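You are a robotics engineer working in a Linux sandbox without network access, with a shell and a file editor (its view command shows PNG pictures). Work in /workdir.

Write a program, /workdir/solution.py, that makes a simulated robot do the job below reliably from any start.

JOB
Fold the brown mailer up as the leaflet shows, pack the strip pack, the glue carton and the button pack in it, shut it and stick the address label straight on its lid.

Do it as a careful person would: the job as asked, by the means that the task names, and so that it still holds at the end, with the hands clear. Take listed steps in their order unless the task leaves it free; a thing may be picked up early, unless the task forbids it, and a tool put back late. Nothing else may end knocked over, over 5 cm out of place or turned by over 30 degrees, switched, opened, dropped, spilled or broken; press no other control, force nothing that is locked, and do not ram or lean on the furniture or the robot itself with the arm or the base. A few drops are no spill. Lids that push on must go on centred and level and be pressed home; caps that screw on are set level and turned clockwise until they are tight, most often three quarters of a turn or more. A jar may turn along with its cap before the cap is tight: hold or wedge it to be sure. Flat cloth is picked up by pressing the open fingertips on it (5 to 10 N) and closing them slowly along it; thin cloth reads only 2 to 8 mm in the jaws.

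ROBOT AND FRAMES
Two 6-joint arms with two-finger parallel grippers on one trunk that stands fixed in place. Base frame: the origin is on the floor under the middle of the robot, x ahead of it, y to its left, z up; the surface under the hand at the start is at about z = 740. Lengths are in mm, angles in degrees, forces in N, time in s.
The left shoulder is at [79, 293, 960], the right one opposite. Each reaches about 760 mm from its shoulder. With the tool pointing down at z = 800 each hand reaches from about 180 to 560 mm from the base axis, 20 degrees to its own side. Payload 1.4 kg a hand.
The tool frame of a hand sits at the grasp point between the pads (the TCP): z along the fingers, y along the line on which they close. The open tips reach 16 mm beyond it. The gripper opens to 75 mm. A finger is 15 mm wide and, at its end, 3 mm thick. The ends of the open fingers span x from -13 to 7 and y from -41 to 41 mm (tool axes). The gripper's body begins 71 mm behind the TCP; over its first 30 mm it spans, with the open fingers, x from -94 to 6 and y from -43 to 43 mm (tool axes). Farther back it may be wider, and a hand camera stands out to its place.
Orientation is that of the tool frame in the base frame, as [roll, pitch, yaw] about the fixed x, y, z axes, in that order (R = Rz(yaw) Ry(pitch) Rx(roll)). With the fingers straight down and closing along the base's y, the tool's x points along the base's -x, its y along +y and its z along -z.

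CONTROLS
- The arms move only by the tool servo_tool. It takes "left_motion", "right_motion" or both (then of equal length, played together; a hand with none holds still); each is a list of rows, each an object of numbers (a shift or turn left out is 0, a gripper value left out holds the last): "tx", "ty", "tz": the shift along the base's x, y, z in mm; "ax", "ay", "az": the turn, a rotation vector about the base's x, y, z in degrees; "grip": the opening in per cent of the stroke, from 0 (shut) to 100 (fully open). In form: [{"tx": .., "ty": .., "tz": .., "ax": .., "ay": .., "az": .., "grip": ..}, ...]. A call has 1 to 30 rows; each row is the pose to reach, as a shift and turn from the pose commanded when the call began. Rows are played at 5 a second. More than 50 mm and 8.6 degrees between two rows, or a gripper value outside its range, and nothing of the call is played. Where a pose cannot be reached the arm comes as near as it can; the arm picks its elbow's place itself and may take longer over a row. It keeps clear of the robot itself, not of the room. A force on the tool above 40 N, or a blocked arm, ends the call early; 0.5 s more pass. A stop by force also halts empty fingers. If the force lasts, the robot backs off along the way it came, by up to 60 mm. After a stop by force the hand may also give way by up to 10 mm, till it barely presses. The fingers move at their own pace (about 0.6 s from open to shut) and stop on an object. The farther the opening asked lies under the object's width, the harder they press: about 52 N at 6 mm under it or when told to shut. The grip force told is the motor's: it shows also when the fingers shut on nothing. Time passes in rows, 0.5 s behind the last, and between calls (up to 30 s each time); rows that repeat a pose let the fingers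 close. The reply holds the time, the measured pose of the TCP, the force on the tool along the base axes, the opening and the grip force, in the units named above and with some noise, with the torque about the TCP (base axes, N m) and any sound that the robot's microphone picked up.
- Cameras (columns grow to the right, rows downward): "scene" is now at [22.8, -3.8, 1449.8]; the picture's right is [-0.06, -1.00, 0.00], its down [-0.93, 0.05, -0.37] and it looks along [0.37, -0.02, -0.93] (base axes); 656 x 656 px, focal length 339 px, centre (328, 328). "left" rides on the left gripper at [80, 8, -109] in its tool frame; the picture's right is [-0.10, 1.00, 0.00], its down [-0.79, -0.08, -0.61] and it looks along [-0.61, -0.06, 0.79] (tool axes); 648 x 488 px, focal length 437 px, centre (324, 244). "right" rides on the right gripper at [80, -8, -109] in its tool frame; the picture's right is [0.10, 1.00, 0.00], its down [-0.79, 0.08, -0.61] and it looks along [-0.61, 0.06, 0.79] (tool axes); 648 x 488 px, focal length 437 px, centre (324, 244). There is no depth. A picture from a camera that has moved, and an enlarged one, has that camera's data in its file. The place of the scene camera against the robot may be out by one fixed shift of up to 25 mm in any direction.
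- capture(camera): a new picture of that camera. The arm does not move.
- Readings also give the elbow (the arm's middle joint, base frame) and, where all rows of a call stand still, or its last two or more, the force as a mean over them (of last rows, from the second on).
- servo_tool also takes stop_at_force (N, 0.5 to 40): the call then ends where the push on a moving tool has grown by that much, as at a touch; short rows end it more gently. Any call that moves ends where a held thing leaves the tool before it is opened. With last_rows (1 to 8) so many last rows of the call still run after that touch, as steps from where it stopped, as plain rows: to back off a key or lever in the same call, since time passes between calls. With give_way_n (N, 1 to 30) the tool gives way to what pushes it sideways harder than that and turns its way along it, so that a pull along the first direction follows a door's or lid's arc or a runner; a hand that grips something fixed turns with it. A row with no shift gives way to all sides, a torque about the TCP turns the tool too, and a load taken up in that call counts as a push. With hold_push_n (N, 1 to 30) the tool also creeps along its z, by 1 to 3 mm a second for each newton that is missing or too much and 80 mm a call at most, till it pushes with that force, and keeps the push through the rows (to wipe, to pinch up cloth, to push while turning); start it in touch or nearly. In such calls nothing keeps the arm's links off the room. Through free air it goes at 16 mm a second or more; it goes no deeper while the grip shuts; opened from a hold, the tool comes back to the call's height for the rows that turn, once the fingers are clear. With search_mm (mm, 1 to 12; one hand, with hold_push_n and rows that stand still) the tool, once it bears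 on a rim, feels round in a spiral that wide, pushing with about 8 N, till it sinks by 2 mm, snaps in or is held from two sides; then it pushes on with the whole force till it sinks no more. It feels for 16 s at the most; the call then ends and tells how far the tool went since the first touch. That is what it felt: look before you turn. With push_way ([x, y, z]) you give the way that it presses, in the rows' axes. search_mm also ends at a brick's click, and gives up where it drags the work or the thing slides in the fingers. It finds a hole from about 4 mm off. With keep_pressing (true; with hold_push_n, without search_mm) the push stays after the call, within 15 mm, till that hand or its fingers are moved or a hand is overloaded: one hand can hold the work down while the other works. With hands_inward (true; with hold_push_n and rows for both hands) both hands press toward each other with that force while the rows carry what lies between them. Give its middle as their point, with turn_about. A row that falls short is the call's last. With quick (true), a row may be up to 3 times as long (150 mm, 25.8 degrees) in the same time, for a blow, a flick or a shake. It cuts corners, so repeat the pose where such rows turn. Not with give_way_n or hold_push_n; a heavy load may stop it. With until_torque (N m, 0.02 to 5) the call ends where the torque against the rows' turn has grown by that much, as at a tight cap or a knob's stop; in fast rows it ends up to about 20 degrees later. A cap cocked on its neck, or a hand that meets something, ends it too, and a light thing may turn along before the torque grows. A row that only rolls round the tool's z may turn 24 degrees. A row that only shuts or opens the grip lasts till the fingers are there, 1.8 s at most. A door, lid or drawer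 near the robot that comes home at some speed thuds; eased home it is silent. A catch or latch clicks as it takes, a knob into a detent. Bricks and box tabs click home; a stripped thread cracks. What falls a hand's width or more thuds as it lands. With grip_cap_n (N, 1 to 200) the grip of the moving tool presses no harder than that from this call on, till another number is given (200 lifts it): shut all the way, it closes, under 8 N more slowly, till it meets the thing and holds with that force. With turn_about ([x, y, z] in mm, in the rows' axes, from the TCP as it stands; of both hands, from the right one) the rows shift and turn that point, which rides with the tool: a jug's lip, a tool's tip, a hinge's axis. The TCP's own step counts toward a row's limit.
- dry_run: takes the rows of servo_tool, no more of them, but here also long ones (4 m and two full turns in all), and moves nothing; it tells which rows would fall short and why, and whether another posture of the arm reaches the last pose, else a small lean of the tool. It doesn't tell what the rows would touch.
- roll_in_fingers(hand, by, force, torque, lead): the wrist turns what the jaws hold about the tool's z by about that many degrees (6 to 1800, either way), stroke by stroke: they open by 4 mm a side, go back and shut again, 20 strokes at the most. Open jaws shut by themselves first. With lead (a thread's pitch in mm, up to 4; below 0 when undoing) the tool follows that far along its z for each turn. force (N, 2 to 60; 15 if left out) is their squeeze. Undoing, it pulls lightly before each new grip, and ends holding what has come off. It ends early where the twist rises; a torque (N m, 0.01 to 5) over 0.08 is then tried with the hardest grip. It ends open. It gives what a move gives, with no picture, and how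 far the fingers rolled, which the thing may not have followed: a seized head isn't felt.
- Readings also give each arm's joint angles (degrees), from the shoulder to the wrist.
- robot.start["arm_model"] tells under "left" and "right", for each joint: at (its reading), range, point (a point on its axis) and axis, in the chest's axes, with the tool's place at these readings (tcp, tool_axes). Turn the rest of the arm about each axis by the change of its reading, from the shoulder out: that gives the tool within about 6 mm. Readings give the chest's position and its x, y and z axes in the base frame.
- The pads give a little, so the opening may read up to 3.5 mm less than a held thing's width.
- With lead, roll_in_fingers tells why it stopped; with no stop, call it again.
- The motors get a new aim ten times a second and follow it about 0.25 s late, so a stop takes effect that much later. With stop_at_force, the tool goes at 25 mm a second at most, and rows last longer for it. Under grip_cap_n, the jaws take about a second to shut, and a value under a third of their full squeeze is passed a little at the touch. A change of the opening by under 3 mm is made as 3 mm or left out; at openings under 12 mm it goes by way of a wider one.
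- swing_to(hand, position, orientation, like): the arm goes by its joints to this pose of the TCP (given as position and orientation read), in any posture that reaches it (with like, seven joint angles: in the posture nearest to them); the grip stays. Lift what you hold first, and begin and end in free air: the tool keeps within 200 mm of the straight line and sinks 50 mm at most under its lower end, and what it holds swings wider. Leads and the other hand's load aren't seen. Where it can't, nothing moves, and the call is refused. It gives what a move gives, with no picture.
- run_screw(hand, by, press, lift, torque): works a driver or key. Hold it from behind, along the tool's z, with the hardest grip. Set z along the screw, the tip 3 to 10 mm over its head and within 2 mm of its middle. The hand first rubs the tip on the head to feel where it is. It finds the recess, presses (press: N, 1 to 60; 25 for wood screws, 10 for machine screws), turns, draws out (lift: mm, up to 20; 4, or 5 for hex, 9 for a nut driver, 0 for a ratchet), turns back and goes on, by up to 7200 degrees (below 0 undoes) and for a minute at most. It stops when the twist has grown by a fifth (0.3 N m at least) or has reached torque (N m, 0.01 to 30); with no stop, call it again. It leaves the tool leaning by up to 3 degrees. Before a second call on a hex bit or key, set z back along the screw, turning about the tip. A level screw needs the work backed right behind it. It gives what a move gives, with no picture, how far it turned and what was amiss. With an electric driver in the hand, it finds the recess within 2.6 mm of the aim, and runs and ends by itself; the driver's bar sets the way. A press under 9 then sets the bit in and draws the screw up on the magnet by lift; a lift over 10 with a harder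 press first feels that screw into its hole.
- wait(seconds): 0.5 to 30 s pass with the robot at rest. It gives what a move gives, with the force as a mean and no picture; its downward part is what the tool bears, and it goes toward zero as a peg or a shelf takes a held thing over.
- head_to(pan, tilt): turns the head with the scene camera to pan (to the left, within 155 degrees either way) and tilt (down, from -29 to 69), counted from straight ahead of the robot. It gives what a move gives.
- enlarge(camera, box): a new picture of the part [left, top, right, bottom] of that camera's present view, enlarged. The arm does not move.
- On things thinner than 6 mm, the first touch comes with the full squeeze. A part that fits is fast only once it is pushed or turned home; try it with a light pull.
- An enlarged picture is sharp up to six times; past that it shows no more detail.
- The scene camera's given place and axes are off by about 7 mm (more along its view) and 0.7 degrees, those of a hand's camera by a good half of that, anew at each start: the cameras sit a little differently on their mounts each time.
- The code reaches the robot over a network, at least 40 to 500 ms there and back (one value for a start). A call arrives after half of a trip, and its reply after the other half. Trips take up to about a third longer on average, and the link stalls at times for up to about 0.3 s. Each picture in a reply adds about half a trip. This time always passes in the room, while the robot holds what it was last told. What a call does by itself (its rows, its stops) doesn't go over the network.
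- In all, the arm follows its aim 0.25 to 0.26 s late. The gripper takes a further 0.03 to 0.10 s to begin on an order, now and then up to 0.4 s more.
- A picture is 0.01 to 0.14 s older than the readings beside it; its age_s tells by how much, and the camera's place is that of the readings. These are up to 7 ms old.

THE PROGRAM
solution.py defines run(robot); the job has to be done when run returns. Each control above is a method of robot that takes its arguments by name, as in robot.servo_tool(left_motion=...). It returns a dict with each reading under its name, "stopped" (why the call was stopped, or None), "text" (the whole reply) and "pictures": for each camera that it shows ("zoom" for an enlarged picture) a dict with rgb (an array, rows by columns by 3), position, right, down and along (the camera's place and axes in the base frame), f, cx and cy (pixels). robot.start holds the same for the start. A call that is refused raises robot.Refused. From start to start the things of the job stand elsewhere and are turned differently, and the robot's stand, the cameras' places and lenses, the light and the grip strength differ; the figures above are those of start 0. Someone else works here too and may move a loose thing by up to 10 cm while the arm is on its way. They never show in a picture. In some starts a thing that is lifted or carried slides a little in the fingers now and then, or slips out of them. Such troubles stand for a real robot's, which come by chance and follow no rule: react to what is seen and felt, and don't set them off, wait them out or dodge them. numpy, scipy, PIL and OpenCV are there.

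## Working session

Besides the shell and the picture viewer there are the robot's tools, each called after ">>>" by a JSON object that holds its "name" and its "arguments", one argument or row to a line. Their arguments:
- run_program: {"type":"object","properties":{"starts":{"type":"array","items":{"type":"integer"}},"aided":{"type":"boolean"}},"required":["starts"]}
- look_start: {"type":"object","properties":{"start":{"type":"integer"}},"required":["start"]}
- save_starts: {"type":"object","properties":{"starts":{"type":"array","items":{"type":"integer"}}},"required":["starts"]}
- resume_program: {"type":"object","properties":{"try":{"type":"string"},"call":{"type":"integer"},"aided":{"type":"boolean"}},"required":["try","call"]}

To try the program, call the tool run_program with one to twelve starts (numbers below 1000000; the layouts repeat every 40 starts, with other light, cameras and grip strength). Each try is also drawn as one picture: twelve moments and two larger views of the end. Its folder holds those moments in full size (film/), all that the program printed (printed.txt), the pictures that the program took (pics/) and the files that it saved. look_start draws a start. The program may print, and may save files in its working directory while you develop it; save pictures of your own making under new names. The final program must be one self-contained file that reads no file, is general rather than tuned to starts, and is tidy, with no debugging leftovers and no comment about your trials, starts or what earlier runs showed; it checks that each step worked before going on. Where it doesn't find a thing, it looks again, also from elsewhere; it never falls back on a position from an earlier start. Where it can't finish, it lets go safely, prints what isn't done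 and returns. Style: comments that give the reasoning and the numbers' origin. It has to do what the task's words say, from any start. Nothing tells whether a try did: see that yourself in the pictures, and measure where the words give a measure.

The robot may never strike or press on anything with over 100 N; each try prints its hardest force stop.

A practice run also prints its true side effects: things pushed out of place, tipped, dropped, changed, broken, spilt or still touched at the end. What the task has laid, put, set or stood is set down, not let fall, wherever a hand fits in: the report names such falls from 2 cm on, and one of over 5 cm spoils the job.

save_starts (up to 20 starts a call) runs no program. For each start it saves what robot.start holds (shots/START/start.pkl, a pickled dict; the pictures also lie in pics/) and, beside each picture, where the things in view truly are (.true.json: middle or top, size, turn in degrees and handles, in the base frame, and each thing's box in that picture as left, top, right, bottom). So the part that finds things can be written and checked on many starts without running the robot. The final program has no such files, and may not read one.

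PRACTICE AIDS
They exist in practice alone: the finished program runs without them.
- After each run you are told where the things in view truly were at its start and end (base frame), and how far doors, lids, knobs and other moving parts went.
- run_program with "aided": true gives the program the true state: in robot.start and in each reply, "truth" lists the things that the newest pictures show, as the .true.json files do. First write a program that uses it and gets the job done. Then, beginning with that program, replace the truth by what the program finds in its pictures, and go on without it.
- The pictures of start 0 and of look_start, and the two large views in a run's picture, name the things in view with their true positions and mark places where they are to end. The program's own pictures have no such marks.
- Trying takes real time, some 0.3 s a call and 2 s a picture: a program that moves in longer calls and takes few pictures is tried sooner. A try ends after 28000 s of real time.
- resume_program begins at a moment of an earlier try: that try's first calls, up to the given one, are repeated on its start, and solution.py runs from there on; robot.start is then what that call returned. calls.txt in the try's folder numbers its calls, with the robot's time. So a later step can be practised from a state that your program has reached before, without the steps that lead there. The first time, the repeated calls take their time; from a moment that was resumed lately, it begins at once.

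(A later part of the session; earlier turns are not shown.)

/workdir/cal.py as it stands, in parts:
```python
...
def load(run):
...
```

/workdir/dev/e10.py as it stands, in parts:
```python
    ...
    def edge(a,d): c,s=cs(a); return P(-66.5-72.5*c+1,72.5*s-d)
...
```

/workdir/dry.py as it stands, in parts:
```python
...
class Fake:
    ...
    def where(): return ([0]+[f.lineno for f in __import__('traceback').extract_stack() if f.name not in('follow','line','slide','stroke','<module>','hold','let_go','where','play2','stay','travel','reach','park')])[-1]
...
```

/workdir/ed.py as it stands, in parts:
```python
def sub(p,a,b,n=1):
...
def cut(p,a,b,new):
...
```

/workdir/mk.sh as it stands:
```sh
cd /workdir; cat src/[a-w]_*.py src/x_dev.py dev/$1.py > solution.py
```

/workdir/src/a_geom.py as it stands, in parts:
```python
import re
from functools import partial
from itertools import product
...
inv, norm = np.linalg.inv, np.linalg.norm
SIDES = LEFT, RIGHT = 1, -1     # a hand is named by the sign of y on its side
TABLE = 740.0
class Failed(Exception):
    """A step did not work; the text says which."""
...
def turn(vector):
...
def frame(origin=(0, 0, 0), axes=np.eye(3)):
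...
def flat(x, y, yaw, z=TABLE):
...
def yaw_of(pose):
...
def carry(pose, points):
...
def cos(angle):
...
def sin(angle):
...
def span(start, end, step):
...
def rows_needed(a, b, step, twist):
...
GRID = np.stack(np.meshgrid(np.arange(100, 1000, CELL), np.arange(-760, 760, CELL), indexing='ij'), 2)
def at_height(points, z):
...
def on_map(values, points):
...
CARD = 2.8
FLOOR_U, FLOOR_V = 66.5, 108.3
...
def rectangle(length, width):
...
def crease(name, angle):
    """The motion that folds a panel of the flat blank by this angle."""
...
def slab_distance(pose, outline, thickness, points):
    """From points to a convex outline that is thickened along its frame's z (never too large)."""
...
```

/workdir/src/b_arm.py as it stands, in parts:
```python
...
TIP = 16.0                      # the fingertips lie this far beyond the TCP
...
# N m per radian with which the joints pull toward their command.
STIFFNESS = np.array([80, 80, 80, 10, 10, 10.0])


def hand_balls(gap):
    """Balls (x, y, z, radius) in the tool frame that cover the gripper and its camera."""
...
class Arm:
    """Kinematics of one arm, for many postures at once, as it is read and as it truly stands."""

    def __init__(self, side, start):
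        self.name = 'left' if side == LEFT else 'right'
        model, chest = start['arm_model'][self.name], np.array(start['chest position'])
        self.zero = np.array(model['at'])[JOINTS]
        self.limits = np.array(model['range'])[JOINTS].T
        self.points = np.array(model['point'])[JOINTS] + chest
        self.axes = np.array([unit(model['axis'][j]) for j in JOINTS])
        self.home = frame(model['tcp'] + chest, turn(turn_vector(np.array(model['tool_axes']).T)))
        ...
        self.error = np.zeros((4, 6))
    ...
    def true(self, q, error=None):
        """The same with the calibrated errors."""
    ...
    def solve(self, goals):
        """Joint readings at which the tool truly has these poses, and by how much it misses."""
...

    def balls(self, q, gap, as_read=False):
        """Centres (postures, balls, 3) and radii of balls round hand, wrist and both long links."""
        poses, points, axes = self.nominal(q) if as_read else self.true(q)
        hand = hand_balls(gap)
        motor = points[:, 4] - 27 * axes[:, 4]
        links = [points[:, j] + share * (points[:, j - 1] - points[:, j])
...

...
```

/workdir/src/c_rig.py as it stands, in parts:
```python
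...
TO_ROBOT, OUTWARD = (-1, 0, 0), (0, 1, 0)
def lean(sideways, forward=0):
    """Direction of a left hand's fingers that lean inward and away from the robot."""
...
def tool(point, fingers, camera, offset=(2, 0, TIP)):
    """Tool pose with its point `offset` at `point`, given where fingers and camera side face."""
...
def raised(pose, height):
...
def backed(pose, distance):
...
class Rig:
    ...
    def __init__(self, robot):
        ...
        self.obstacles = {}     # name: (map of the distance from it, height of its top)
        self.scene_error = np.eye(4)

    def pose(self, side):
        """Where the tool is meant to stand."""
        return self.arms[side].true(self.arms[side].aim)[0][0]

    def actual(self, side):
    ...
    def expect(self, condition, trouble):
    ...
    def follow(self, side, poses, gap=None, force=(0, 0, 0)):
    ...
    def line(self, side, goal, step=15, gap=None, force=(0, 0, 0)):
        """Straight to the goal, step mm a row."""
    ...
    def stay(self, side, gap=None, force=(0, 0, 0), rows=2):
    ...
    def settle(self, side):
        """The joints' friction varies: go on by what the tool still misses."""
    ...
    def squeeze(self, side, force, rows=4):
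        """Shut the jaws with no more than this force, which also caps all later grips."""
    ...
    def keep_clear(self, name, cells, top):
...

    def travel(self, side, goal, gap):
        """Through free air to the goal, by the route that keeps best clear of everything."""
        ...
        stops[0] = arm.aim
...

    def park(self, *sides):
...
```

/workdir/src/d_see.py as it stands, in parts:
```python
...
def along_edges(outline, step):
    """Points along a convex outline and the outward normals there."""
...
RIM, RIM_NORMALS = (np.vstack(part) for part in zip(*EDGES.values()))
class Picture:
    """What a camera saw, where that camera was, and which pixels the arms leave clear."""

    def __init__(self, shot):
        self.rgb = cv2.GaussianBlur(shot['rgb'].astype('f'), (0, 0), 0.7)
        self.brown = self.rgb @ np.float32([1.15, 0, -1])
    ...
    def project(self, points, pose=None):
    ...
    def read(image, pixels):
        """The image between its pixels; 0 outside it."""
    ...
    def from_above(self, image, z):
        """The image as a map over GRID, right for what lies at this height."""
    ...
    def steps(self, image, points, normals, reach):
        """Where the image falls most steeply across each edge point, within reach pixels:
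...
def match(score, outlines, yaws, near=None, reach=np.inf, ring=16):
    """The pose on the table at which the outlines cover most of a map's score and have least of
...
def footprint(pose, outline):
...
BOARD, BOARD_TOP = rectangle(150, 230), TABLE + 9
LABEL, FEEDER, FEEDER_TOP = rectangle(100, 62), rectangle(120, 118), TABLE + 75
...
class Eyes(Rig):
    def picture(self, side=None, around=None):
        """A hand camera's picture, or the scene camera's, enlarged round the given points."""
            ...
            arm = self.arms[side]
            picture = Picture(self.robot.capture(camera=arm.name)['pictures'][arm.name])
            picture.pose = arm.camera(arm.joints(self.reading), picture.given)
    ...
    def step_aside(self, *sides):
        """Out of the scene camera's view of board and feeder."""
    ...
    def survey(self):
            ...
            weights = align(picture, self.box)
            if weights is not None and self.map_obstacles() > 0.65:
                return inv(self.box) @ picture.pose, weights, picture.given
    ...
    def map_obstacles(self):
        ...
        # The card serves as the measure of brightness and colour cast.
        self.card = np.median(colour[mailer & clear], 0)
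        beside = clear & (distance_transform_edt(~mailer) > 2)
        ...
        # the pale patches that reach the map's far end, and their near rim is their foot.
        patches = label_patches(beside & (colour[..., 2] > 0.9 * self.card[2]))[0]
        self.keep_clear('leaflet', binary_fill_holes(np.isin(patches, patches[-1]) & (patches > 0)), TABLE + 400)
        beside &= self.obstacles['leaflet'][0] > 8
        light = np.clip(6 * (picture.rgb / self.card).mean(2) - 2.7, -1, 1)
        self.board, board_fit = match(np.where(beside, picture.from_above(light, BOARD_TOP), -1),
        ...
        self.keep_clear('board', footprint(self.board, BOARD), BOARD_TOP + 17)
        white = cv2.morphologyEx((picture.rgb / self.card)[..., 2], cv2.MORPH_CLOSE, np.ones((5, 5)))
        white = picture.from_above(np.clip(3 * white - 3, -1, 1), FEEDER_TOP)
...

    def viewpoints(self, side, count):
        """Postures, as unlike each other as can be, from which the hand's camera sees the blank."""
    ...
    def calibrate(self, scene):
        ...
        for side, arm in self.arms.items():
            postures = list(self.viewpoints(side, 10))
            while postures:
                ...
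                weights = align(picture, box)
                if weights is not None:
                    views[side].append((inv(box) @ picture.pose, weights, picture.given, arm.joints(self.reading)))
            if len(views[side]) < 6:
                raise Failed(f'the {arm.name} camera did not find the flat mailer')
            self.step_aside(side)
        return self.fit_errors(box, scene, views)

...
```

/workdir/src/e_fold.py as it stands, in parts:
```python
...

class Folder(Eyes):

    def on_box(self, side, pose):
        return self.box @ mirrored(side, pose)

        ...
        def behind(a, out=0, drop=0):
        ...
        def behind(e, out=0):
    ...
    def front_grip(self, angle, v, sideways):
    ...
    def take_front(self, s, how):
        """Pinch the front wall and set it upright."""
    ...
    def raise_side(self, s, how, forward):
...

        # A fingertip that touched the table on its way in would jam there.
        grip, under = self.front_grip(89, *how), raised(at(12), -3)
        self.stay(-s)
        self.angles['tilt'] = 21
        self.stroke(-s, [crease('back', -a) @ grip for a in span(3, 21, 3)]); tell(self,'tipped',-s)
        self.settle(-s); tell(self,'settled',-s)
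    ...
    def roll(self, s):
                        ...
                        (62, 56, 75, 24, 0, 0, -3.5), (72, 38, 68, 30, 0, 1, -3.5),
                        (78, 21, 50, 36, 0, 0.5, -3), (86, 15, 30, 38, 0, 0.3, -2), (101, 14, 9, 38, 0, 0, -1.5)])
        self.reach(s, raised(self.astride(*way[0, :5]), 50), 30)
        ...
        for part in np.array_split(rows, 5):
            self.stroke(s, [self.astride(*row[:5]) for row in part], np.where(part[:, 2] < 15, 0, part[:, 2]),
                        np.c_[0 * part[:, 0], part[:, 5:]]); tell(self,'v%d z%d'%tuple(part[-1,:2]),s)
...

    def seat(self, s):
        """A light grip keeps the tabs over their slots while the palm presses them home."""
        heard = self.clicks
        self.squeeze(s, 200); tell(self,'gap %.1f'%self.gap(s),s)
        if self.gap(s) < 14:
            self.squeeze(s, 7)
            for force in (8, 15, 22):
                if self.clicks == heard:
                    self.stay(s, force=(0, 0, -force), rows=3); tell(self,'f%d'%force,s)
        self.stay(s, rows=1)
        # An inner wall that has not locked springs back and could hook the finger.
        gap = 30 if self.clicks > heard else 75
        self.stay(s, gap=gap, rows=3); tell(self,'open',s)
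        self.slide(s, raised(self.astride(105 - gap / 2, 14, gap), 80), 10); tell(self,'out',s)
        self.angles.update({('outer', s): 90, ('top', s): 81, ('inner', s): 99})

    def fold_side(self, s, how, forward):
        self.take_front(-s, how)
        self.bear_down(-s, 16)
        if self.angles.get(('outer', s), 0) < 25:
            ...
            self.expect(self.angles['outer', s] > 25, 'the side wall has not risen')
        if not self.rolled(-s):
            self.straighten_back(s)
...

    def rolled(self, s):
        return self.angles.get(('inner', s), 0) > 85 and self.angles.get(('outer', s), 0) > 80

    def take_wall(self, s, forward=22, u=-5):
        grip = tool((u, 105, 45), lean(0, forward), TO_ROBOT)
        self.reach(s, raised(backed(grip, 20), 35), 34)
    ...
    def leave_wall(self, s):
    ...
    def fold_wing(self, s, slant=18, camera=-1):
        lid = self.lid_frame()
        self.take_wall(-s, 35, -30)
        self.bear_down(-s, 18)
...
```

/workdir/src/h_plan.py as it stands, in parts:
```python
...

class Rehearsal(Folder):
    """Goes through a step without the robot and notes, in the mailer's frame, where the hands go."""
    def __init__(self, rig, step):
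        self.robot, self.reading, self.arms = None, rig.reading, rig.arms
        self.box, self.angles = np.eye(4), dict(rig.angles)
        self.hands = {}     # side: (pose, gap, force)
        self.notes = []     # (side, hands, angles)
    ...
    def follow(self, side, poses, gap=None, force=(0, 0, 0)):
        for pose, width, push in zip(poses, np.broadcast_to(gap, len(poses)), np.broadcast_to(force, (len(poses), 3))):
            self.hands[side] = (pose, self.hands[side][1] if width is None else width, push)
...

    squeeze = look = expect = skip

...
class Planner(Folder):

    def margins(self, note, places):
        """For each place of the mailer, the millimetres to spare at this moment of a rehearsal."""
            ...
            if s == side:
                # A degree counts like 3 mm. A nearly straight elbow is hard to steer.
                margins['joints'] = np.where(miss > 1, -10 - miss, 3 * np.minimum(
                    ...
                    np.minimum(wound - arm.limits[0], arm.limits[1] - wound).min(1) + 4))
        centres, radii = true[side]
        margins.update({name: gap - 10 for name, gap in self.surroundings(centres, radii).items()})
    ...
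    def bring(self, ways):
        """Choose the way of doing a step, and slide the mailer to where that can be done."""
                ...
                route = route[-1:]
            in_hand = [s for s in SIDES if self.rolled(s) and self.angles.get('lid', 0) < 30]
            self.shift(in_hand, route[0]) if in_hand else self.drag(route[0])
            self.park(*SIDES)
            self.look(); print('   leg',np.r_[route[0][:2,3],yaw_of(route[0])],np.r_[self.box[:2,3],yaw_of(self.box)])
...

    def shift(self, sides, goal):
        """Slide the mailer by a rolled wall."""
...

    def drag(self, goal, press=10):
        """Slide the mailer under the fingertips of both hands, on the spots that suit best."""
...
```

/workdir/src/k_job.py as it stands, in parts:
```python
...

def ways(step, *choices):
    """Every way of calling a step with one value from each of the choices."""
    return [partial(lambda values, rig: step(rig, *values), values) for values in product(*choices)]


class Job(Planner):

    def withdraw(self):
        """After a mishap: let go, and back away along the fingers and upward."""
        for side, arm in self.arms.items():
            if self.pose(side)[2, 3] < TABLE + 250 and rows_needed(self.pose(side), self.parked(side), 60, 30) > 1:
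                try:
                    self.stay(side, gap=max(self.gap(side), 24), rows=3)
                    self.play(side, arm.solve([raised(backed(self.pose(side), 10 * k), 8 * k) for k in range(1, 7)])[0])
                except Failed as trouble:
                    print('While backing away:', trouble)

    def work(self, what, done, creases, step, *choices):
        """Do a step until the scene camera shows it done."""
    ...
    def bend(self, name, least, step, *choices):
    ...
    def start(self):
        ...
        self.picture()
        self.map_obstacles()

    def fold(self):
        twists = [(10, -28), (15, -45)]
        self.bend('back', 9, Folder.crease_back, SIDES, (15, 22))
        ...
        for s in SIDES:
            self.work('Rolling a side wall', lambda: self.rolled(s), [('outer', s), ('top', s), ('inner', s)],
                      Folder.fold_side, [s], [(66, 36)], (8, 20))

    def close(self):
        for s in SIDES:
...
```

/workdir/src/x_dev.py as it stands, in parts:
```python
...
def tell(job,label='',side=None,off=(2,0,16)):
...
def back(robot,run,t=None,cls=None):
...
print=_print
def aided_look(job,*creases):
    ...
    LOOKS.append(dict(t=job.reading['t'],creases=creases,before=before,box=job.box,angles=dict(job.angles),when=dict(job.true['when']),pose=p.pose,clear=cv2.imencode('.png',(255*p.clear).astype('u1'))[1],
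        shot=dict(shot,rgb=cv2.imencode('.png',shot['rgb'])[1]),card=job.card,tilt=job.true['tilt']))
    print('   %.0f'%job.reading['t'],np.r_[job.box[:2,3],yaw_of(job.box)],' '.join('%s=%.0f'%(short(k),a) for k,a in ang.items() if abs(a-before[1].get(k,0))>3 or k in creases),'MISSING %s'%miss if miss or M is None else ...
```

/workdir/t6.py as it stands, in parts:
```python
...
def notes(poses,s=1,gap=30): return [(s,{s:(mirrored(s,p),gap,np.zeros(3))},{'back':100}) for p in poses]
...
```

```bash
cd /workdir
cat dev/f1.py; ls dev | tail -20; cat plan.py | head -40; grep -n "def \|^[A-Z]" t7.py | head; python3 - <<'E'
import pickle
P=pickle.load(open('/workdir/packs.pkl','rb')); print(type(P), P[36])
E
cat $(ls -t dev/e*.py | head -3) | head -60
```

```text
Eyes.look=aided_look
def trial(robot):
    job=Job(robot); job.start(); job.look(); job.fold(); job.close()
bot2.py
e1.py
e10.py
e11.py
e12.py
e2.py
e3.py
e4.py
e5.py
e6.py
e7.py
e8.py
e9.py
f1.py
f2.py
g1.py
g2.py
kin.py
model.py
par36.py
exec(open('/workdir/dry.py').read())
import time
def A(**k):
    a={}
    for n,v in k.items():
        if n in('front','back','lid','tuck'): a[n]=v
        elif n=='ears': a.update({(w+' ear',s):v for w in('front','back') for s in(1,-1)})
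        elif n=='rolled':
            for s in v: a.update({('outer',s):90,('top',s):81,('inner',s):99})
        elif n=='wings':
            for s in v: a[('wing',s)]=100
    return a
UP=dict(front=86,back=86,ears=85); BOX=dict(front=88,back=88,ears=90,rolled=(1,-1))
def chain(j,s,u=-34):
    j.hold(-s,-25,40,lean(15,16),TO_ROBOT,20); j.lift_chain(s,u); j.angles['top',s]=25; j.angles['inner',s]=0; j.raise_side(s); j.roll(s)
def chain2(j,s,u=-30):
    j.take_wall(-s); j.stay(-s,force=(0,0,-18)); j.lift_chain(s,u); j.angles['top',s]=25; j.angles['inner',s]=0; j.raise_side(s); j.roll(s)
def wing(j,s): j.take_wall(-s,35,-30); j.stay(-s,force=(0,0,-18)); j.fold_wing(s)
STEPS={'crease_back':(lambda j:j.crease_back(1),{}),'raise_lid':(lambda j:j.raise_lid(1),A(back=13)),'front':(lambda j:j.fold_front(1),A(back=86,front=14)),
'bear':(lambda j:j.fold_ear(1,'back'),A(front=80,back=80)),'fear':(lambda j:j.fold_ear(1,'front'),A(front=80,back=75)),
'sfront':(lambda j:(j.hold(-1,-25,40,lean(15,16),TO_ROBOT,20),j.straighten(1,'front')),A(front=70,back=70,ears=83)),
'sback':(lambda j:(j.hold(-1,-25,40,lean(15,16),TO_ROBOT,20),j.straighten(1,'back')),A(front=82,back=70,ears=83)),
'chain':(lambda j:chain(j,1),A(**UP)),'chain2':(lambda j:chain2(j,1),A(**UP,rolled=(-1,))),'wing':(lambda j:wing(j,1),A(**BOX)),
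'tuck':(lambda j:j.fold_tuck(1),A(**BOX,wings=(1,-1))),'shut':(lambda j:j.shut(1),A(**BOX,wings=(1,-1),tuck=42))}
def why(J,notes,place):
    m={}
    for n in notes:
        for k,v in J.margins(n,place[None]).items(): m[k]=min(m.get(k,999),v[0])
    return {k:int(v) for k,v in m.items() if v<20}
def table(J,notes,xs=range(300,461,20),ys=range(200,-201,-50),ps=range(-30,31,10)):
    P=np.array([flat(x,y,p) for x in xs[::-1] for p in ps for y in ys]); t=time.time(); S=J.spare(notes,P).reshape(len(xs),len(ps),len(ys))
    print('    '+' '.join(('%d'%p).center(len(ys)) for p in ps),len(notes),'%.1fs'%(time.time()-t),'best %d'%S.max(),P[S.argmax()][:2,3],yaw_of(P[S.argmax()]).round(),why(J,notes,P[S.argmax()]))
    for x,r in zip(xs[::-1],S):
        if r.max()>-10: print(x,'|'.join(''.join(' ' if v<=-10 else '.' if v<0 else str(min(9,int(v/5))) for v in q) for q in r))
if __name__=='__main__':
    J=Planner(Fake())
    for n in sys.argv[1:] or STEPS:
        f,a=STEPS[n]; J.angles=a; print(n); table(J,Rehearsal(J,f).notes)
2:W=pickle.load(open('worlds.pkl','rb')); ims=[]
<class 'dict'> {'strip': array([[ 2.22044605e-16,  1.00000000e+00,  0.00000000e+00,
         6.17000000e+02],
       [-1.00000000e+00,  2.22044605e-16, -0.00000000e+00,
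         3.42000000e+02],
       [-0.00000000e+00,  0.00000000e+00,  1.00000000e+00,
         7.49000000e+02],
       [ 0.00000000e+00,  0.00000000e+00,  0.00000000e+00,
         1.00000000e+00]]), 'glue': array([[ 2.22044605e-16,  1.00000000e+00,  0.00000000e+00,
         5.42000000e+02],
       [-1.00000000e+00,  2.22044605e-16, -0.00000000e+00,
         3.43000000e+02],
       [-0.00000000e+00,  0.00000000e+00,  1.00000000e+00,
         7.49000000e+02],
       [ 0.00000000e+00,  0.00000000e+00,  0.00000000e+00,
         1.00000000e+00]]), 'button': array([[ 2.22044605e-16,  1.00000000e+00,  0.00000000e+00,
         4.67000000e+02],
       [-1.00000000e+00,  2.22044605e-16, -0.00000000e+00,
         3.44000000e+02],
       [-0.00000000e+00,  0.00000000e+00,  1.00000000e+00,
         7.49000000e+02],
       [ 0.00000000e+00,  0.00000000e+00,  0.00000000e+00,
         1.00000000e+00]])}
def run(robot):
    b=Bot2(robot,PAR); M=T([365,-1,740],Rz(6.8)); L,R=SIDES; W=M[:3,:3]
    def hold(p,Rh,F):
        b.go(R,T([0,0,50])@b.goal(R)); b.jgo(R,M@at([*p,60],Rh),grip=0); b.go(R,M@at([*p,2],Rh),step=8); b.go(R,b.goal(R),hold=1,F={R:W@F})
    def rep(n): print(n,(inv(M)@b.pose(L)@[*o,1])[:3],W.T@b.off(L)[:3],b.an())
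    g=60; o=np.array([2,-g/2,16]); v=20; Rl=ori(0,5,90)
    P=lambda u,z: M@at([u,v,z-2],Rl,o)
    cs=lambda a:(np.cos(np.radians(a)),np.sin(np.radians(a)))
    def lift(r,f,stops,da):
        b.go(L,P(-150,25),grip=g); b.go(L,P(-150,0),step=6); b.go(L,P(-139,0),step=3,F={L:[0,0,-3]}); b.go(L,b.goal(L),hold=1,F={L:W@[f,0,-3]}); rep('push')
        a0=0
        for a in stops:
            A=np.arange(a0+da,a+.1,da)
            b.play({L:[P(-139+r-r*cs(x)[0],r*cs(x)[1]) for x in A]},F={L:[W@[f*cs(x)[0],0,-f*cs(x)[1]+.26/r*1000] for x in A]}); rep(a); a0=a
        A=np.arange(a0,8,-da*2); b.play({L:[P(-139+r-r*cs(x)[0]-3,r*cs(x)[1]) for x in A]})
        b.go(L,P(-160,60),step=10); rep('rel')
    hold((105,v),ori(70,20,-90),[-2,0,-20]); b.jgo(L,P(-150,80),grip=g); b.snap('scene')
    lift(205,4,(12,24,36),2)
    hold((25,v),ori(70,20,-90),[-5,0,-25])
    lift(72.5,9,(15,30,42),3)
    b.snap('scene'); b.save()
def run(robot):
    b=resume(robot,PAR,'016_start36'); M=T([365,-1,740],Rz(6.8)); L,R=SIDES; W=M[:3,:3]
    def rep(n): print(n,(inv(M)@b.pose(L)@[*o,1])[:3],W.T@b.off(L)[:3],b.an())
    g=60; o=np.array([2,-g/2,16]); v=65; Rl=ori(0,5,90); b.snap('scene')
    P=lambda u,z: M@at([u,v,z-2],Rl,o)
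    cs=lambda a:(np.cos(np.radians(a)),np.sin(np.radians(a)))
    def edge(a,d): c,s=cs(a); return P(-66.5-72.5*c+1,72.5*s-d)
    b.go(L,P(-150,25),grip=g); b.go(L,P(-150,0),step=6); b.go(L,P(-139,0),step=3,F={L:[0,0,-3]}); b.go(L,b.goal(L),hold=1,F={L:W@[4.5,0,-3]}); rep('push')
    a0=0
    for a in (12,24,36,48):
        b.play({L:[edge(x,0) for x in np.arange(a0+3,a+1,3)]},F={L:W@[4.5,0,0]}); rep(a); a0=a
    b.go(L,P(-150,30),step=5); rep('rel'); b.go(L,P(-150,3),step=5)
    b.go(L,P(-137,3),step=3); b.go(L,b.goal(L),hold=1,F={L:W@[3,0,0]}); rep('push')
    a0=12
    for a in (30,45,65):
        b.play({L:[edge(x,12) for x in np.arange(a0,a+1,3)]},F={L:W@[3 if a<50 else 1,0,0]}); rep(a); a0=a
    def arc(a,r=56): c,s=cs(a); return P(-66.5-r*c-1.4*s,1.4+r*s-1.4*c)
    b.go(L,arc(90),step=4); rep(90)
    a0=90
    for a in (120,150,172):
        b.play({L:[arc(x) for x in np.arange(a0,a+1,3)]}); rep(a); a0=a
    b.go(L,b.goal(L),hold=1,F={L:[0,0,-4]}); rep('press'); b.snap('scene')
    b.play({L:[arc(x) for x in np.arange(170,49,-4)]}); rep('back'); b.last=robot.wait(seconds=10); rep('wait')
    b.save()
def run(robot):
    b=resume(robot,PAR,'016_start36'); M=T([365,-1,740],Rz(6.8)); L,R=SIDES; W=M[:3,:3]
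    def rep(n): print('  ',n,(inv(M)@b.pose(L)@[*o,1])[:3],b.an()[26:],end='')
    v=65; b.snap('scene')
    for g,tilt,f,fz,st in ((60,5,4,-3,3),(60,5,8,-3,3),(60,5,8,-3,1),(60,15,6,-3,3),(60,25,6,-3,3),(60,5,12,-3,6)):
        o=np.array([2,-g/2,16]); Rl=ori(0,tilt,90); P=lambda u,z: M@at([u,v,z],Rl,o)
        print('\n',g,tilt,f,fz,st,end='')
        b.go(L,P(-150,25),grip=g); b.go(L,P(-150,0),step=6); b.go(L,b.goal(L),hold=1,F={L:[0,0,fz]}); rep('dn')
        b.go(L,P(-139,0),step=3,F={L:[0,0,fz]}); b.go(L,b.goal(L),hold=1,F={L:W@[f,0,fz]}); rep('push')
        if f==4: b.snap(L)
        b.go(L,P(-138,12),step=st,F={L:W@[f,0,0]}); rep('up')
        b.go(L,P(-150,25)); rep('rel')
        b.go(L,P(-130,25)); b.go(L,P(-130,2),step=8,F={L:[0,0,-2]}); b.go(L,P(-130,25))
    b.save()
```

```bash
cd /workdir && cat > src/f_pack.py <<'E'


# ---------------------------------------------------------------- packing and labelling

PACK_HEIGHT = 16
# Length and width; the place in the box (u, v) and the way the hand's camera faces there.
PACKS = {'strip pack': (125, 36, (27, 13), 90), 'glue carton': (92, 30, (-15, 36), 90),
         'button pack': (56, 42, (-22, -48), 180)}
LID_TOP = 74
LABEL_PLACE = flat(1, -20, 0, LID_TOP)      # as the leaflet has it, beside the print on the lid


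def pack_colour(name, rgb):
    """Where a picture, scaled so that the card is 1, 1, 1, has this pack's colour."""
    red, green, blue = np.moveaxis(rgb + 0.05, 2, 0)
    mask = {'strip pack': (blue > 1) & (blue > 1.22 * red) & (blue < 2.6 * red),
            'glue carton': (blue > 2.8 * red) & (blue > 0.6),
            'button pack': (green > 1.6 * blue) & (red > 0.7)}[name]
    return mask.astype('f')


def over(yaw, tilt, roll):
    """The hand with its fingertips at the origin and its camera toward yaw, tilted about the
    jaws' length and rolled about the line on which they close."""
    return frame(axes=turn((0, 0, yaw)) @ turn((tilt, 0, 0)) @ turn((0, roll, 0))) @ tool((0, 0, 0), (0, 0, -1), (1, 0, 0))


def hovering(grasp):
    """From here the hand's camera sees all of what it is to take."""
    return grasp @ frame((22, 0, -95))


class Packer(Folder):

    def spot_pack(self, name, picture, near=None, reach=np.inf):
        """Look for a pack in this picture, and note where it lies."""
        outline, z = rectangle(*PACKS[name][:2]), (BOARD_TOP if near is None else near[2, 3])
        mask = pack_colour(name, picture.rgb / self.cards[picture.camera])
        for _ in range(2):
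            # Closing takes away the print on the pack. Its sides show too, hence half its height.
            colour = cv2.morphologyEx(picture.from_above(mask, z + PACK_HEIGHT * 0.6), cv2.MORPH_CLOSE, np.ones((3, 3)))
            score = (2 * colour - 1) * picture.from_above(picture.clear, z + PACK_HEIGHT)
            score[(self.obstacles['leaflet'][0] < 10) | (self.obstacles['feeder'][0] < 30)] = -1
            pose, fit = match(score, [outline], range(0, 180, 3), near, reach, 8)
            z = (BOARD_TOP if on_map(self.obstacles['board'][0], pose[:2, 3]) == 0 else
                 TABLE + CARD * np.all(np.abs(carry(inv(self.box), pose[:3, 3])[:2]) < (FLOOR_U, FLOOR_V)))
        # At least half of the pack must show.
        inside = footprint(pose, outline)
        found = fit > 0.35 and np.mean(score[inside] > 0) > 0.5
        if found:
            self.packs[name] = raised(pose, z - TABLE)
        return found

    def search_pack(self, name):
        for move in (self.step_aside, self.park):
            move(*SIDES)
            if self.spot_pack(name, self.picture()):
                return
        raise Failed(f'the {name} is nowhere to be seen')

    def packed(self, name):
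        """Whether the pack lies on the box's floor, clear of where wings and tuck flap come down."""
        room = carry(self.box, [(u, v, z) for u, v in rectangle(190, 270) for z in (0, 80)])
        if not self.spot_pack(name, self.picture(around=room), raised(self.box, CARD), 110):
            return False
        u, v, _ = carry(inv(self.box) @ self.packs[name], at_height(rectangle(*PACKS[name][:2]), 0)).T
        return u.min() > -60 and u.max() < 72 and np.abs(v).max() < 93

    def grasp(self, name):
        """The best way for the left hand to take a pack: the pack's frame turned to the hand's
        camera, its length and width in that frame, and the hand's tilt and roll."""
        arm, size = self.arms[LEFT], PACKS[name][:2]
        options = np.array(list(product(range(0, 360, 90 if size[0] < 60 else 180), range(-16, 17, 8), range(-15, 46, 5))))
        poses = np.array([self.packs[name] @ over(*option) for option in options])
        gap = size[0 if size[0] < 60 else 1] + 19
        spare = np.full(len(options), 25.0)
        for there in (raised(poses, 8), hovering(poses)):
            postures, miss = arm.solve(there)
            room = self.room(LEFT, postures, gap)
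            centres, radii = arm.balls(postures, gap)
            others = [(slab_distance(pose, rectangle(*PACKS[other][:2]), PACK_HEIGHT, centres) - radii).min(1) + 15
                      for other, pose in self.packs.items() if other != name]
            spare = np.min([spare, arm.slack(postures, miss), room['plate'] - 18, room['leaflet'], room['feeder'],
                            room['mailer'] + 15, *others], 0)
        yaw, tilt, roll = options.T
        # An upright hand grips deepest; the jaws have little to spare across a pack's length.
        best = np.argmax(spare - np.abs(tilt) / 2 - np.abs(roll - 18) / 5 - 6 * (yaw % 180 > 0))
        self.expect(spare[best] > -10, f'the {name} is out of reach')
        return (self.packs[name] @ flat(0, 0, yaw[best], 0), size[::-1 if yaw[best] % 180 else 1], tilt[best], roll[best])

    def pick(self, name):
        """Take a pack by its sides and lift it; the arm's load then has its corners."""
        for _ in range(4):
            lying, (length, width), tilt, roll = self.grasp(name)
            gap, believed = min(width + 30, 75), self.packs[name]
            self.travel(LEFT, hovering(lying @ over(0, tilt, roll)), gap)
            self.stay(LEFT, rows=2)
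            if not self.spot_pack(name, self.picture(LEFT), believed, 120):
                self.search_pack(name)
            elif norm((self.packs[name] - believed)[:3, 3]) < 25 and abs(sin(yaw_of(inv(believed) @ self.packs[name]))) < 0.25:
                break
        else:
            raise Failed(f'the {name} does not lie where it was seen')
        found = inv(lying) @ self.packs[name]
        lying = lying @ flat(*found[:2, 3], (yaw_of(found) + 45) % 90 - 45, found[2, 3])
        # The lower fingertip rests on the ground, and the hand sinks as the jaws close.
        grip = lying @ over(0, tilt, roll)
        self.line(LEFT, raised(backed(grip, 25), 15), 16)
        self.settle(LEFT)
        self.line(LEFT, raised(grip, abs(sin(tilt)) * width / 2), 7, force=(0, 0, -2.5)); tell(self,'at pack',LEFT)
        self.squeeze(LEFT, 20, 7); tell(self,'gripped %.1f'%self.gap(LEFT),LEFT)
        self.expect(abs(self.gap(LEFT) - width) < 7, f'the {name} is not between the fingers')
        corners = [(x, y, z) for x, y in rectangle(length, width) for z in (0, PACK_HEIGHT)]
        self.arms[LEFT].load = carry(inv(over(0, 0, roll)), corners)
        self.line(LEFT, raised(grip, 40), 8)
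        self.line(LEFT, raised(grip, 100) if lying[2, 3] < BOARD_TOP else backed(raised(grip, 40), 50))

    def set_down(self, side, pose, ground):
        """Lower the load at this pose until it or a fingertip touches the ground, and let go."""
        arm, width = self.arms[side], self.gap(side)
        lowest = carry(pose, [*arm.load, (2, width / 2, TIP), (2, -width / 2, TIP)])[:, 2].min()
        pose = raised(pose, ground - lowest)
        self.travel(side, raised(pose, 100), 0)
        self.line(side, raised(pose, 88), 12)
        self.settle(side); tell(self,'above %.1f'%self.gap(side),side)
        self.expect(self.gap(side) > 10, 'the pack has slipped out of the fingers')
        self.line(side, raised(pose, 20), 12)
        self.line(side, pose, 5, force=(0, 0, -3)); tell(self,'down %.1f'%self.gap(side),side)
        self.expect(self.actual(side)[2, 3] < pose[2, 3] + 28, 'the pack has caught on something')
        self.stay(side, gap=self.gap(side) + 11, force=(0, 0, -2), rows=3)
        arm.load = NOTHING
        self.line(side, raised(pose, 95), 12); tell(self,'off',side)

    def put_in(self, name, tilt, roll):
        """The hand leans away from the upright lid."""
        *_, (u, v), yaw = PACKS[name]
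        if not len(self.arms[LEFT].load):
            self.pick(name)
        self.set_down(LEFT, self.box @ frame((u, v, 0)) @ over(yaw, tilt, roll), self.box[2, 3] + CARD)

    def whiteness(self, picture):
        """1 on the label and -1 on the dark feeder, with the label's print taken out."""
        size = int(9 * picture.focal / norm(picture.pose[:3, 3] - self.label[:3, 3])) | 1
        blue = cv2.morphologyEx(picture.rgb[..., 2], cv2.MORPH_CLOSE, np.ones((size, size)))
        return np.clip(3 * blue / self.cards[picture.camera][2] - 3.3, -1, 1)

    def spot_label(self, picture, z, near=None, reach=np.inf):
        """The label's pose at this height as the picture shows it, or None."""
        white = self.whiteness(picture)
        score = picture.from_above(white, z) * picture.from_above(picture.clear, z)
        start, fit = match(score, [LABEL], range(-90, 90, 4), near, reach, 8)
        if fit < 0.5:
            return None
        pose = start = raised(start, z - TABLE)
        points, normals = (at_height(part, 0) for part in along_edges(LABEL, 3))
        for reach in (8, 4):
            pixels, across, steep = picture.steps(white, carry(pose, points), normals @ pose[:3, :3].T, reach)

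            def misses(change):
                off = picture.project(carry(start @ flat(*change, 0), points)) - pixels
                return np.r_[np.sum(off * across, 1)[steep > 0.3], change / 5]

            pose = start @ flat(*least_squares(misses, np.zeros(3), loss='cauchy').x, 0)
        return pose

    def take_label(self):
        """Pinch the end that hangs over the feeder's edge, and peel the label off upward."""
        def grip():
            return self.label @ tool((-37, 0, 0), lean(0, 45), OUTWARD)

        for _ in range(4):
            self.travel(RIGHT, raised(backed(grip(), 50), 45), 34)
            self.stay(RIGHT, rows=2)
            seen = self.spot_label(self.picture(RIGHT), FEEDER_TOP, self.label, 120)
            if seen is None:
                self.step_aside(RIGHT)
                self.find_label(self.picture())
                continue
            moved = rows_needed(seen, self.label, 25, 15) > 1
            self.note_label(seen)
            if not moved:
                break
        else:
            raise Failed('the label was not found on its feeder')
        self.line(RIGHT, backed(grip(), 35), 10)
        self.settle(RIGHT); tell(self,'before',RIGHT)
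        self.line(RIGHT, frame((self.pose(RIGHT) - self.actual(RIGHT))[:3, 3]) @ grip(), 6); tell(self,'at label',RIGHT)
        self.squeeze(RIGHT, 200); tell(self,'gripped %.2f'%self.gap(RIGHT),RIGHT)
        # It hangs on along the fingers.
        self.arms[RIGHT].load = at_height(rectangle(62, 20), TIP + 75)
        self.line(RIGHT, raised(grip(), 30), 4)
        self.line(RIGHT, raised(grip(), 110), 12); tell(self,'lifted',RIGHT)

    def lay_label(self):
        """The hanging end touches the lid first and sticks. The held end is lowered about it,
        and the opened fingers are drawn out from under it."""
        place = self.box @ LABEL_PLACE

        def at(a):
            radius = 81 + a / 11
            return place @ tool((43 - radius * cos(a), 0, radius * sin(a)), lean(0, 48), OUTWARD)

        if not len(self.arms[RIGHT].load):
            self.take_label()
        self.travel(RIGHT, raised(at(55), 45), 0)
        self.line(RIGHT, raised(at(55), 25), 8)
        self.settle(RIGHT); tell(self,'above',RIGHT)
        self.line(RIGHT, at(55), 5); tell(self,'touch',RIGHT)
        self.follow(RIGHT, [at(a) for a in span(55, 7, 4)]); tell(self,'low',RIGHT)
        self.stay(RIGHT, gap=12, rows=3)
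        self.arms[RIGHT].load = NOTHING
        self.line(RIGHT, frame(place[:3, :3] @ (-30, 0, 4)) @ at(7), 4); tell(self,'out',RIGHT)
        self.line(RIGHT, raised(self.pose(RIGHT), 40))

    def press_label(self, s, forward):
        """Both fingertips press it on, row by row from the end that stuck first."""
        def at(u, height=0):
            return self.box @ self.stuck @ tool((u, 0, height), lean(0, forward), TO_ROBOT)

        self.travel(s, at(42, 40), 36)
        for u in span(42, -42, 17):
            self.line(s, at(u, 12), 10)
            self.line(s, at(u), 6, force=(0, 0, -6)); tell(self,'pressed',s)
            self.line(s, at(u, 12), 10)
        self.line(s, at(-42, 60))
E
python3 - <<'E'
exec(open('/workdir/ed.py').read())
# arm: load, slack
sub('b_arm.py',"STIFFNESS = np.array([80, 80, 80, 10, 10, 10.0])\n","STIFFNESS = np.array([80, 80, 80, 10, 10, 10.0])\nNOTHING = np.zeros((0, 3))\n")
sub('b_arm.py','''as it is read and as it truly stands."""

''','''as it is read and as it truly stands."""

    load = NOTHING      # corners of what the hand carries, in the tool frame

''')
sub('b_arm.py',"        hand = hand_balls(gap)\n","        hand = np.vstack([hand_balls(gap), np.insert(self.load, 3, 4, 1)])\n")
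sub('b_arm.py',"    def balls(self",'''    def slack(self, q, miss):
        """How far these postures are from the joints' limits, a degree counting like 3 mm.
        A nearly straight elbow is hard to steer."""
        angles = np.minimum(q - self.limits[0] - (4, 4, 22, 4, 4, 4), self.limits[1] - 4 - q).min(1)
        return np.where(miss > 1, -10 - miss, 3 * angles)

    def balls(self''')
cut('h_plan.py',"                # A degree counts like 3 mm.","        centres, radii = true[side]","""                beyond = np.minimum(wound - arm.limits[0], arm.limits[1] - wound).min(1)
                margins['joints'] = np.minimum(arm.slack(q, miss), 3 * beyond + 12)
""")
# rehearsal
cut('h_plan.py',"class Rehearsal","    def pose(",'''def ways(step, *choices):
    """Every way of calling a step with one value from each of the choices."""
    return [partial(lambda values, rig: step(rig, *values), values) for values in product(*choices)]


class Rehearsal(Packer):
    """Goes through a step without the robot and notes, in the mailer's frame, where the hands go."""

    def __init__(self, rig, step):
        self.robot, self.reading = None, rig.reading
        self.arms = {side: copy(arm) for side, arm in rig.arms.items()}
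        self.box, self.angles, self.stuck = np.eye(4), dict(rig.angles), rig.stuck
        self.hands = {}     # side: (pose, gap, force)
        self.notes = []     # (side, hands, angles)
        step(self)

''')
cut('h_plan.py',"        for pose, width, push in zip(poses","    def travel(",'''        gaps, forces = np.broadcast_to(gap, len(poses)), np.broadcast_to(force, (len(poses), 3))
        for pose, width, push in zip(poses, gaps, forces):
            self.hands[side] = (pose, self.hands[side][1] if width is None else width, push)
            # Poses near to one that is noted add nothing, unless a stroke ends there.
            near = (15, 4) if pose is poses[-1] else (30, 10)
            if all(rows_needed(pose, hands[side][0], *near) > 1 or norm(push - hands[side][2]) > 6
                   or hands.get(-side) is not self.hands.get(-side) for s, hands, _ in self.notes if s == side):
                self.notes.append((side, dict(self.hands), dict(self.angles)))

''')
cut('h_plan.py',"    squeeze = look","    def margins(",'''    squeeze = look = expect = pick = take_label = skip

    def gap(self, side):
        return self.hands[side][1] if side in self.hands else 36


class Planner(Packer):

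''')
cut('k_job.py',"def ways(","class Job","")
sub('a_geom.py',"from functools","from copy import copy\nfrom functools")
# shifting by any standing wall
cut('h_plan.py',"            in_hand = [","            self.park(*SIDES)","""            self.shift(route[0]) or self.drag(route[0])
""")
cut('h_plan.py',"    def shift(","    def drag(",'''    def shift(self, goal):
        """Slide the mailer by one of its walls, if one stands and a hand can reach it."""
        grips = (ways(Folder.take_front, SIDES, [(66, 36), (45, 15), (30, 0)])
                 + ways(Folder.take_wall, self.locked, [(22, -5), (35, -15)]))
        if self.angles.get('front', 0) < 55 or self.angles.get('lid', 0) > 30:
            return False
        spare = [self.spare(Rehearsal(self, grip).notes, np.array([self.box, goal]), -np.inf).min() for grip in grips]
        if max(spare) < -3:
            return False
        take = grips[np.argmax(spare)]
        take(self)
        side = take.args[0][0]; print('   shift',take.args[0],int(max(spare)))
        grip, self.box = inv(self.box) @ self.pose(side), goal
        self.line(side, goal @ grip, 12)
        self.settle(side)
        self.leave_wall(side)
        return True

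''')
sub('e_fold.py',"""    def take_wall(self, s, forward=22, u=-5):
""","""    def take_wall(self, s, how):
        forward, u = how
""")
sub('e_fold.py',"self.take_wall(-s, 35, -30)","self.take_wall(-s, (35, -30))")
# tipping with less turn of the hand
sub('e_fold.py',"""        grip, under = self.front_grip(89, *how), raised(at(12), -3)
""","""        under = raised(at(12), -3)
""")
sub('e_fold.py',"""        # A fingertip that touched""","""        def tipped(a):
            return crease('back', -a) @ self.front_grip(89 - 0.6 * a, *how)

        # A fingertip that touched""")
sub('e_fold.py',"[crease('back', -a) @ grip for a in","[tipped(a) for a in",0)
sub('e_fold.py',"(86, 15, 30, 38, 0, 0.3, -2), (101, 14, 9, 38, 0, 0, -1.5)])","(86, 15, 30, 38, 0, 0.3, -2), (98, 14, 14, 38, 0, 0, -1.5)])")
sub('e_fold.py',"np.where(part[:, 2] < 15, 0, part[:, 2]),","part[:, 2],")
cut('e_fold.py',"    def seat(","        self.stay(s, gap=gap, rows=3); tell(self,'open'",'''    def seat(self, s):
        """The tabs drop in as they come over their slots, but not while the walls are squeezed, and
        once past them they do not come back. So the jaws draw them on by a fraction of the slots'
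        width at a time, and ease in between while the palm presses on the wall's ridge."""
        heard = self.clicks
        for gap in (10.9, 10.2, 9.5, 8.8, 8.1, 7.3, 6):
            if self.clicks == heard:
                self.stay(s, gap=gap, force=(0, 0, -3), rows=3); tell(self,'gap %.1f top %.1f'%(self.gap(s),self.true['angles'].get(('top',s),0)) if self.robot else '',s)
                self.stay(s, gap=14, force=[(0, 0, -push) for push in (5, 10, 18, 24, 24)], rows=5); tell(self,'pressed top %.1f'%self.true['angles'].get(('top',s),0) if self.robot else '',s)
        self.stay(s, rows=1)
        # An inner wall that has not locked springs back and could hook the finger.
        gap = 30 if self.clicks > heard else 75
        if self.clicks > heard:
            self.locked = (*self.locked, s)
''')
sub('e_fold.py',"if not self.rolled(-s):","if not self.locked:")
cut('e_fold.py',"    def rolled(","    def take_wall","")
sub('e_fold.py',"class Folder(Eyes):\n","class Folder(Eyes):\n\n    locked = ()     # the sides whose tabs have clicked home\n")
sub('h_plan.py',"self.box, self.angles, self.stuck = np.eye(4), dict(rig.angles), rig.stuck","self.box, self.angles = np.eye(4), dict(rig.angles)\n        self.locked, self.stuck = rig.locked, rig.stuck")
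sub('e_fold.py',"        self.take_front(-s, how)\n","        self.take_front(-s, how)\n")
sub('f_pack.py',"class Packer(Folder):\n","class Packer(Folder):\n\n    stuck = LABEL_PLACE     # where on the mailer the label is\n")
sub('k_job.py',"lambda: self.rolled(s)","lambda: s in self.locked")
# cameras' card colours
sub('d_see.py',"    def __init__(self, shot):\n","    def __init__(self, shot, side=None):\n        self.camera = side\n")
sub('d_see.py',"Picture(self.robot.capture(camera=arm.name)['pictures'][arm.name])","Picture(self.robot.capture(camera=arm.name)['pictures'][arm.name], side)")
sub('c_rig.py',"        self.scene_error = np.eye(4)\n","        self.scene_error = np.eye(4)\n        self.cards = {}         # camera: the card's colour in its pictures\n        self.packs = {}         # name: pose\n")
sub('d_see.py',"self.card = np.median(colour[mailer & clear], 0)","card = self.cards[None] = np.median(colour[mailer & clear], 0)")
sub('d_see.py',"self.card[2]","card[2]",0); sub('d_see.py',"/ self.card)","/ card)",0)
cut('d_see.py',"        white = cv2.morphologyEx((picture.rgb","    def viewpoints",'''        return board_fit > 0.65 and self.find_label(picture)

    def find_label(self, picture):
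        """Look for the label on its feeder, anywhere but on the mailer, the board or the leaflet."""
        white = cv2.morphologyEx(picture.rgb[..., 2] / self.cards[None][2], cv2.MORPH_CLOSE, np.ones((5, 5)))
        white = picture.from_above(np.clip(3 * white - 3, -1, 1), FEEDER_TOP)
        beside = ((picture.from_above(picture.clear, TABLE) > 0.99) & (self.obstacles['leaflet'][0] > 8)
                  & (self.obstacles['board'][0] > 20) & ~footprint(self.box, rectangle(2 * FLOOR_U, 2 * FLOOR_V)))
        beside = on_map(beside, picture.behind(at_height(GRID, FEEDER_TOP)))
        label, fit = match(np.where(beside, white, -1), [LABEL], range(-90, 90, 4))
        if fit > 0.65:
            self.note_label(raised(label, FEEDER_TOP - TABLE))
        return fit > 0.65

    def note_label(self, pose):
        """It hangs over the feeder's near edge."""
        self.label = pose
        self.keep_clear('feeder', footprint(pose @ frame((33, 0, 0)), FEEDER) | footprint(pose, LABEL), FEEDER_TOP)

''')
sub('d_see.py',"self.map_obstacles() > 0.65:","self.map_obstacles():")
sub('d_see.py',"""                if weights is not None:
                    views""","""                if weights is not None:
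                    card = picture.project(carry(box, RIM - 15 * RIM_NORMALS))
                    colours += list(picture.read(picture.rgb, card)[picture.read(picture.clear, card) > 0.99])
                    views""")
sub('d_see.py',"postures = list(self.viewpoints(side, 10))","postures, colours = list(self.viewpoints(side, 10)), []")
sub('d_see.py',"            self.step_aside(side)\n        return","            self.cards[side] = np.median(colours, 0)\n            self.step_aside(side)\n        return")
sub('x_dev.py',"card=job.card,","card=job.cards[None],")
cut('k_job.py',"    def close(",None,'''    def pack(self):
        for name, (*_, yaw) in PACKS.items():
            roll = self.grasp(name)[3]
            tilts, rolls = ((-12, -17), [np.clip(roll, 0, 30), 15]) if yaw == 90 else ((0, 8), [np.clip(roll, 15, 28), 22])
            self.work(f'Packing the {name}', partial(self.packed, name), [], Packer.put_in, [name], tilts, rolls)

    def close(self):
        for s in SIDES:
            self.bend(('wing', s), 80, Folder.fold_wing, [s])
        self.bend('tuck', 30, Folder.fold_tuck, SIDES)
        self.bend('lid', 85, Folder.shut, SIDES)

    def labelled(self):
        """Whether the label is seen on the lid; notes where."""
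        lid = carry(self.box, at_height(rectangle(220, 300), LID_TOP))
        seen = self.spot_label(self.picture(around=lid), TABLE + LID_TOP, self.box, 90)
        if seen is not None:
            self.stuck = inv(self.box) @ seen; print('label',self.stuck[:2,3],yaw_of(self.stuck))
        return seen is not None

    def stick_label(self):
        self.work('Laying the label on', self.labelled, [], Packer.lay_label)
        self.bring(ways(Packer.press_label, SIDES, (20, 35)))(self)
        self.park(*SIDES)
''')
sub('k_job.py',"        self.map_obstacles()\n","        self.map_obstacles()\n        for name in PACKS:\n            self.search_pack(name)\n")
sub('k_job.py',"                    self.stay(side, gap=max(self.gap(side), 24), rows=3)","                    self.stay(side, gap=None if len(arm.load) else max(self.gap(side), 24), rows=3)")
E
cat dry.py; sed -i 's/J.board=w\[.board.\]; J.label=w\[.label.\]/J.board=w["board"]; J.label=w["label"]; J.packs={n:pickle.load(open("packs.pkl","rb"))[k][n.split()[0]] for n in PACKS}/' pipe.py; python3 -c "
import pickle; w=pickle.load(open('worlds.pkl','rb'))[36]; print(w['label'],w['board'])"
```

```text
import os,sys; os.chdir('/workdir')
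exec(open('solution.py').read())
keep=lambda job:None
class Fake:
    fake=1
    def __init__(s): s.start=pickle.load(open('shots/36/start.pkl','rb'))
    def servo_tool(s,**k): return dict(s.start,truth=[],stopped=None,text='')
    def wait(s,**k): return s.start
def watch(job,limit=8):
    job.actual=lambda s:job.arms[s].pose()
    play=job.play; log=[]
    for arm in job.arms.values():
        def order(q,f,arm=arm,o=arm.order):
            p=o(q,f); log.append(arm.ordered); return p
        arm.order=order
    def where(): return ([0]+[f.lineno for f in __import__('traceback').extract_stack() if f.name not in('follow','line','slide','stroke','<module>','hold','let_go','where','play2','stay','travel','reach','park')])[-1]
    def play2(side,q,gap=None,force=(0,0,0),miss=None):
        if not np.isscalar(side): return play(side,q,gap,force)
        q=np.array(q); A=job.arms[side]; B=job.arms[-side]; g=A.gap if gap is None else np.max(gap); del log[:]
        play(side,q,gap,force); c=np.array(log)
        r=job.room(side,q,g); aim=B.aim; B.aim=B.ordered; rc=job.room(side,c,g); B.aim=aim
        r['ARM']=rc['arm']; r['PLATE']=rc['plate']; L=A.limits; m=np.minimum(c-L[0],L[1]-c)
        w={short(k):'%d@%d'%(v.min(),v.argmin()) for k,v in r.items() if v.min()<{'ARM':30,'PLATE':25,'arm':12,'plate':15,'table':-3}.get(k,limit if k in SHOW else 0) and k not in HIDE}
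        bad=miss is not None and miss.max()>2
        if bad or m.min()<1.5 or w: print(where(),'LR'[side<0],len(q),'MISS %.0f@%d'%(miss.max(),miss.argmax()) if bad else '','J%d=%.0f@%d'%(m.min(0).argmin()+1,m.min(),m.min(1).argmin()) if m.min()<1.5 else '',w)
    def follow(side,poses,gap=None,force=(0,0,0)):
        q,miss=job.arms[side].solve(poses); play2(side,q,gap,force,miss)
    job.follow=follow; job.play=play2
SHOW=[]; HIDE=[]
def draw(job,size=330):
    out=[]; M=job.box; balls=[(a.balls(a.aim,a.gap)[0][0],a.balls(a.aim,a.gap)[1]) for a in job.arms.values()]
    for ax,sg in (((1,0),(-1,-1)),((0,2),(1,-1)),((1,2),(-1,-1))):
        im=np.full((size,size,3),255,'u1'); c=M[:3,3]+[20,0,150]; k=size/560
        pr=lambda P:((np.asarray(P)-c)[...,ax]*sg*k+size/2)
        for col,(C,r) in zip([(200,60,60),(60,60,200)],balls):
            for p,rr in zip(pr(C),r): cv2.circle(im,tuple((p*8).astype(int).tolist()),int(rr*k*8),col,1,cv2.LINE_AA,3)
        for n,F in panel_frames(M,job.angles).items():
            P=PANELS[n][3]; cv2.polylines(im,[(pr(carry(F,np.c_[P,np.full(len(P),1.4)]))*8).astype('i4')],True,(0,110,0),1,cv2.LINE_AA,3)
        out.append(im)
    return np.hstack(out)
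def fake(x=365,y=-1,psi=6.8,cls=None):
    job=(cls or Folder)(Fake()); job.box=flat(x,y,psi); watch(job); job.park(1,-1); return job

def near(job,side,limit=25,**angles):
    a={TNI.get(k,k):v for k,v in angles.items()}; A=job.arms[side]
    return {short(k):int(v[0]) for k,v in job.room(side,[A.aim],A.gap,a).items() if v[0]<limit and k not in('table','floor')}
TNI={short(k):k for k in PANELS}
Fake.enlarge=Fake.capture=Fake.head_to=lambda s,**k: s.start
[[ 9.90268069e-01 -1.39173101e-01  0.00000000e+00  3.74000000e+02]
 [ 1.39173101e-01  9.90268069e-01  0.00000000e+00 -3.43000000e+02]
 [ 0.00000000e+00  0.00000000e+00  1.00000000e+00  8.15000000e+02]
 [ 0.00000000e+00  0.00000000e+00  0.00000000e+00  1.00000000e+00]] [[ 2.22044605e-16  1.00000000e+00  0.00000000e+00  5.42000000e+02]
 [-1.00000000e+00  2.22044605e-16 -0.00000000e+00  3.43000000e+02]
 [-0.00000000e+00  0.00000000e+00  1.00000000e+00  7.49000000e+02]
 [ 0.00000000e+00  0.00000000e+00  0.00000000e+00  1.00000000e+00]]
```

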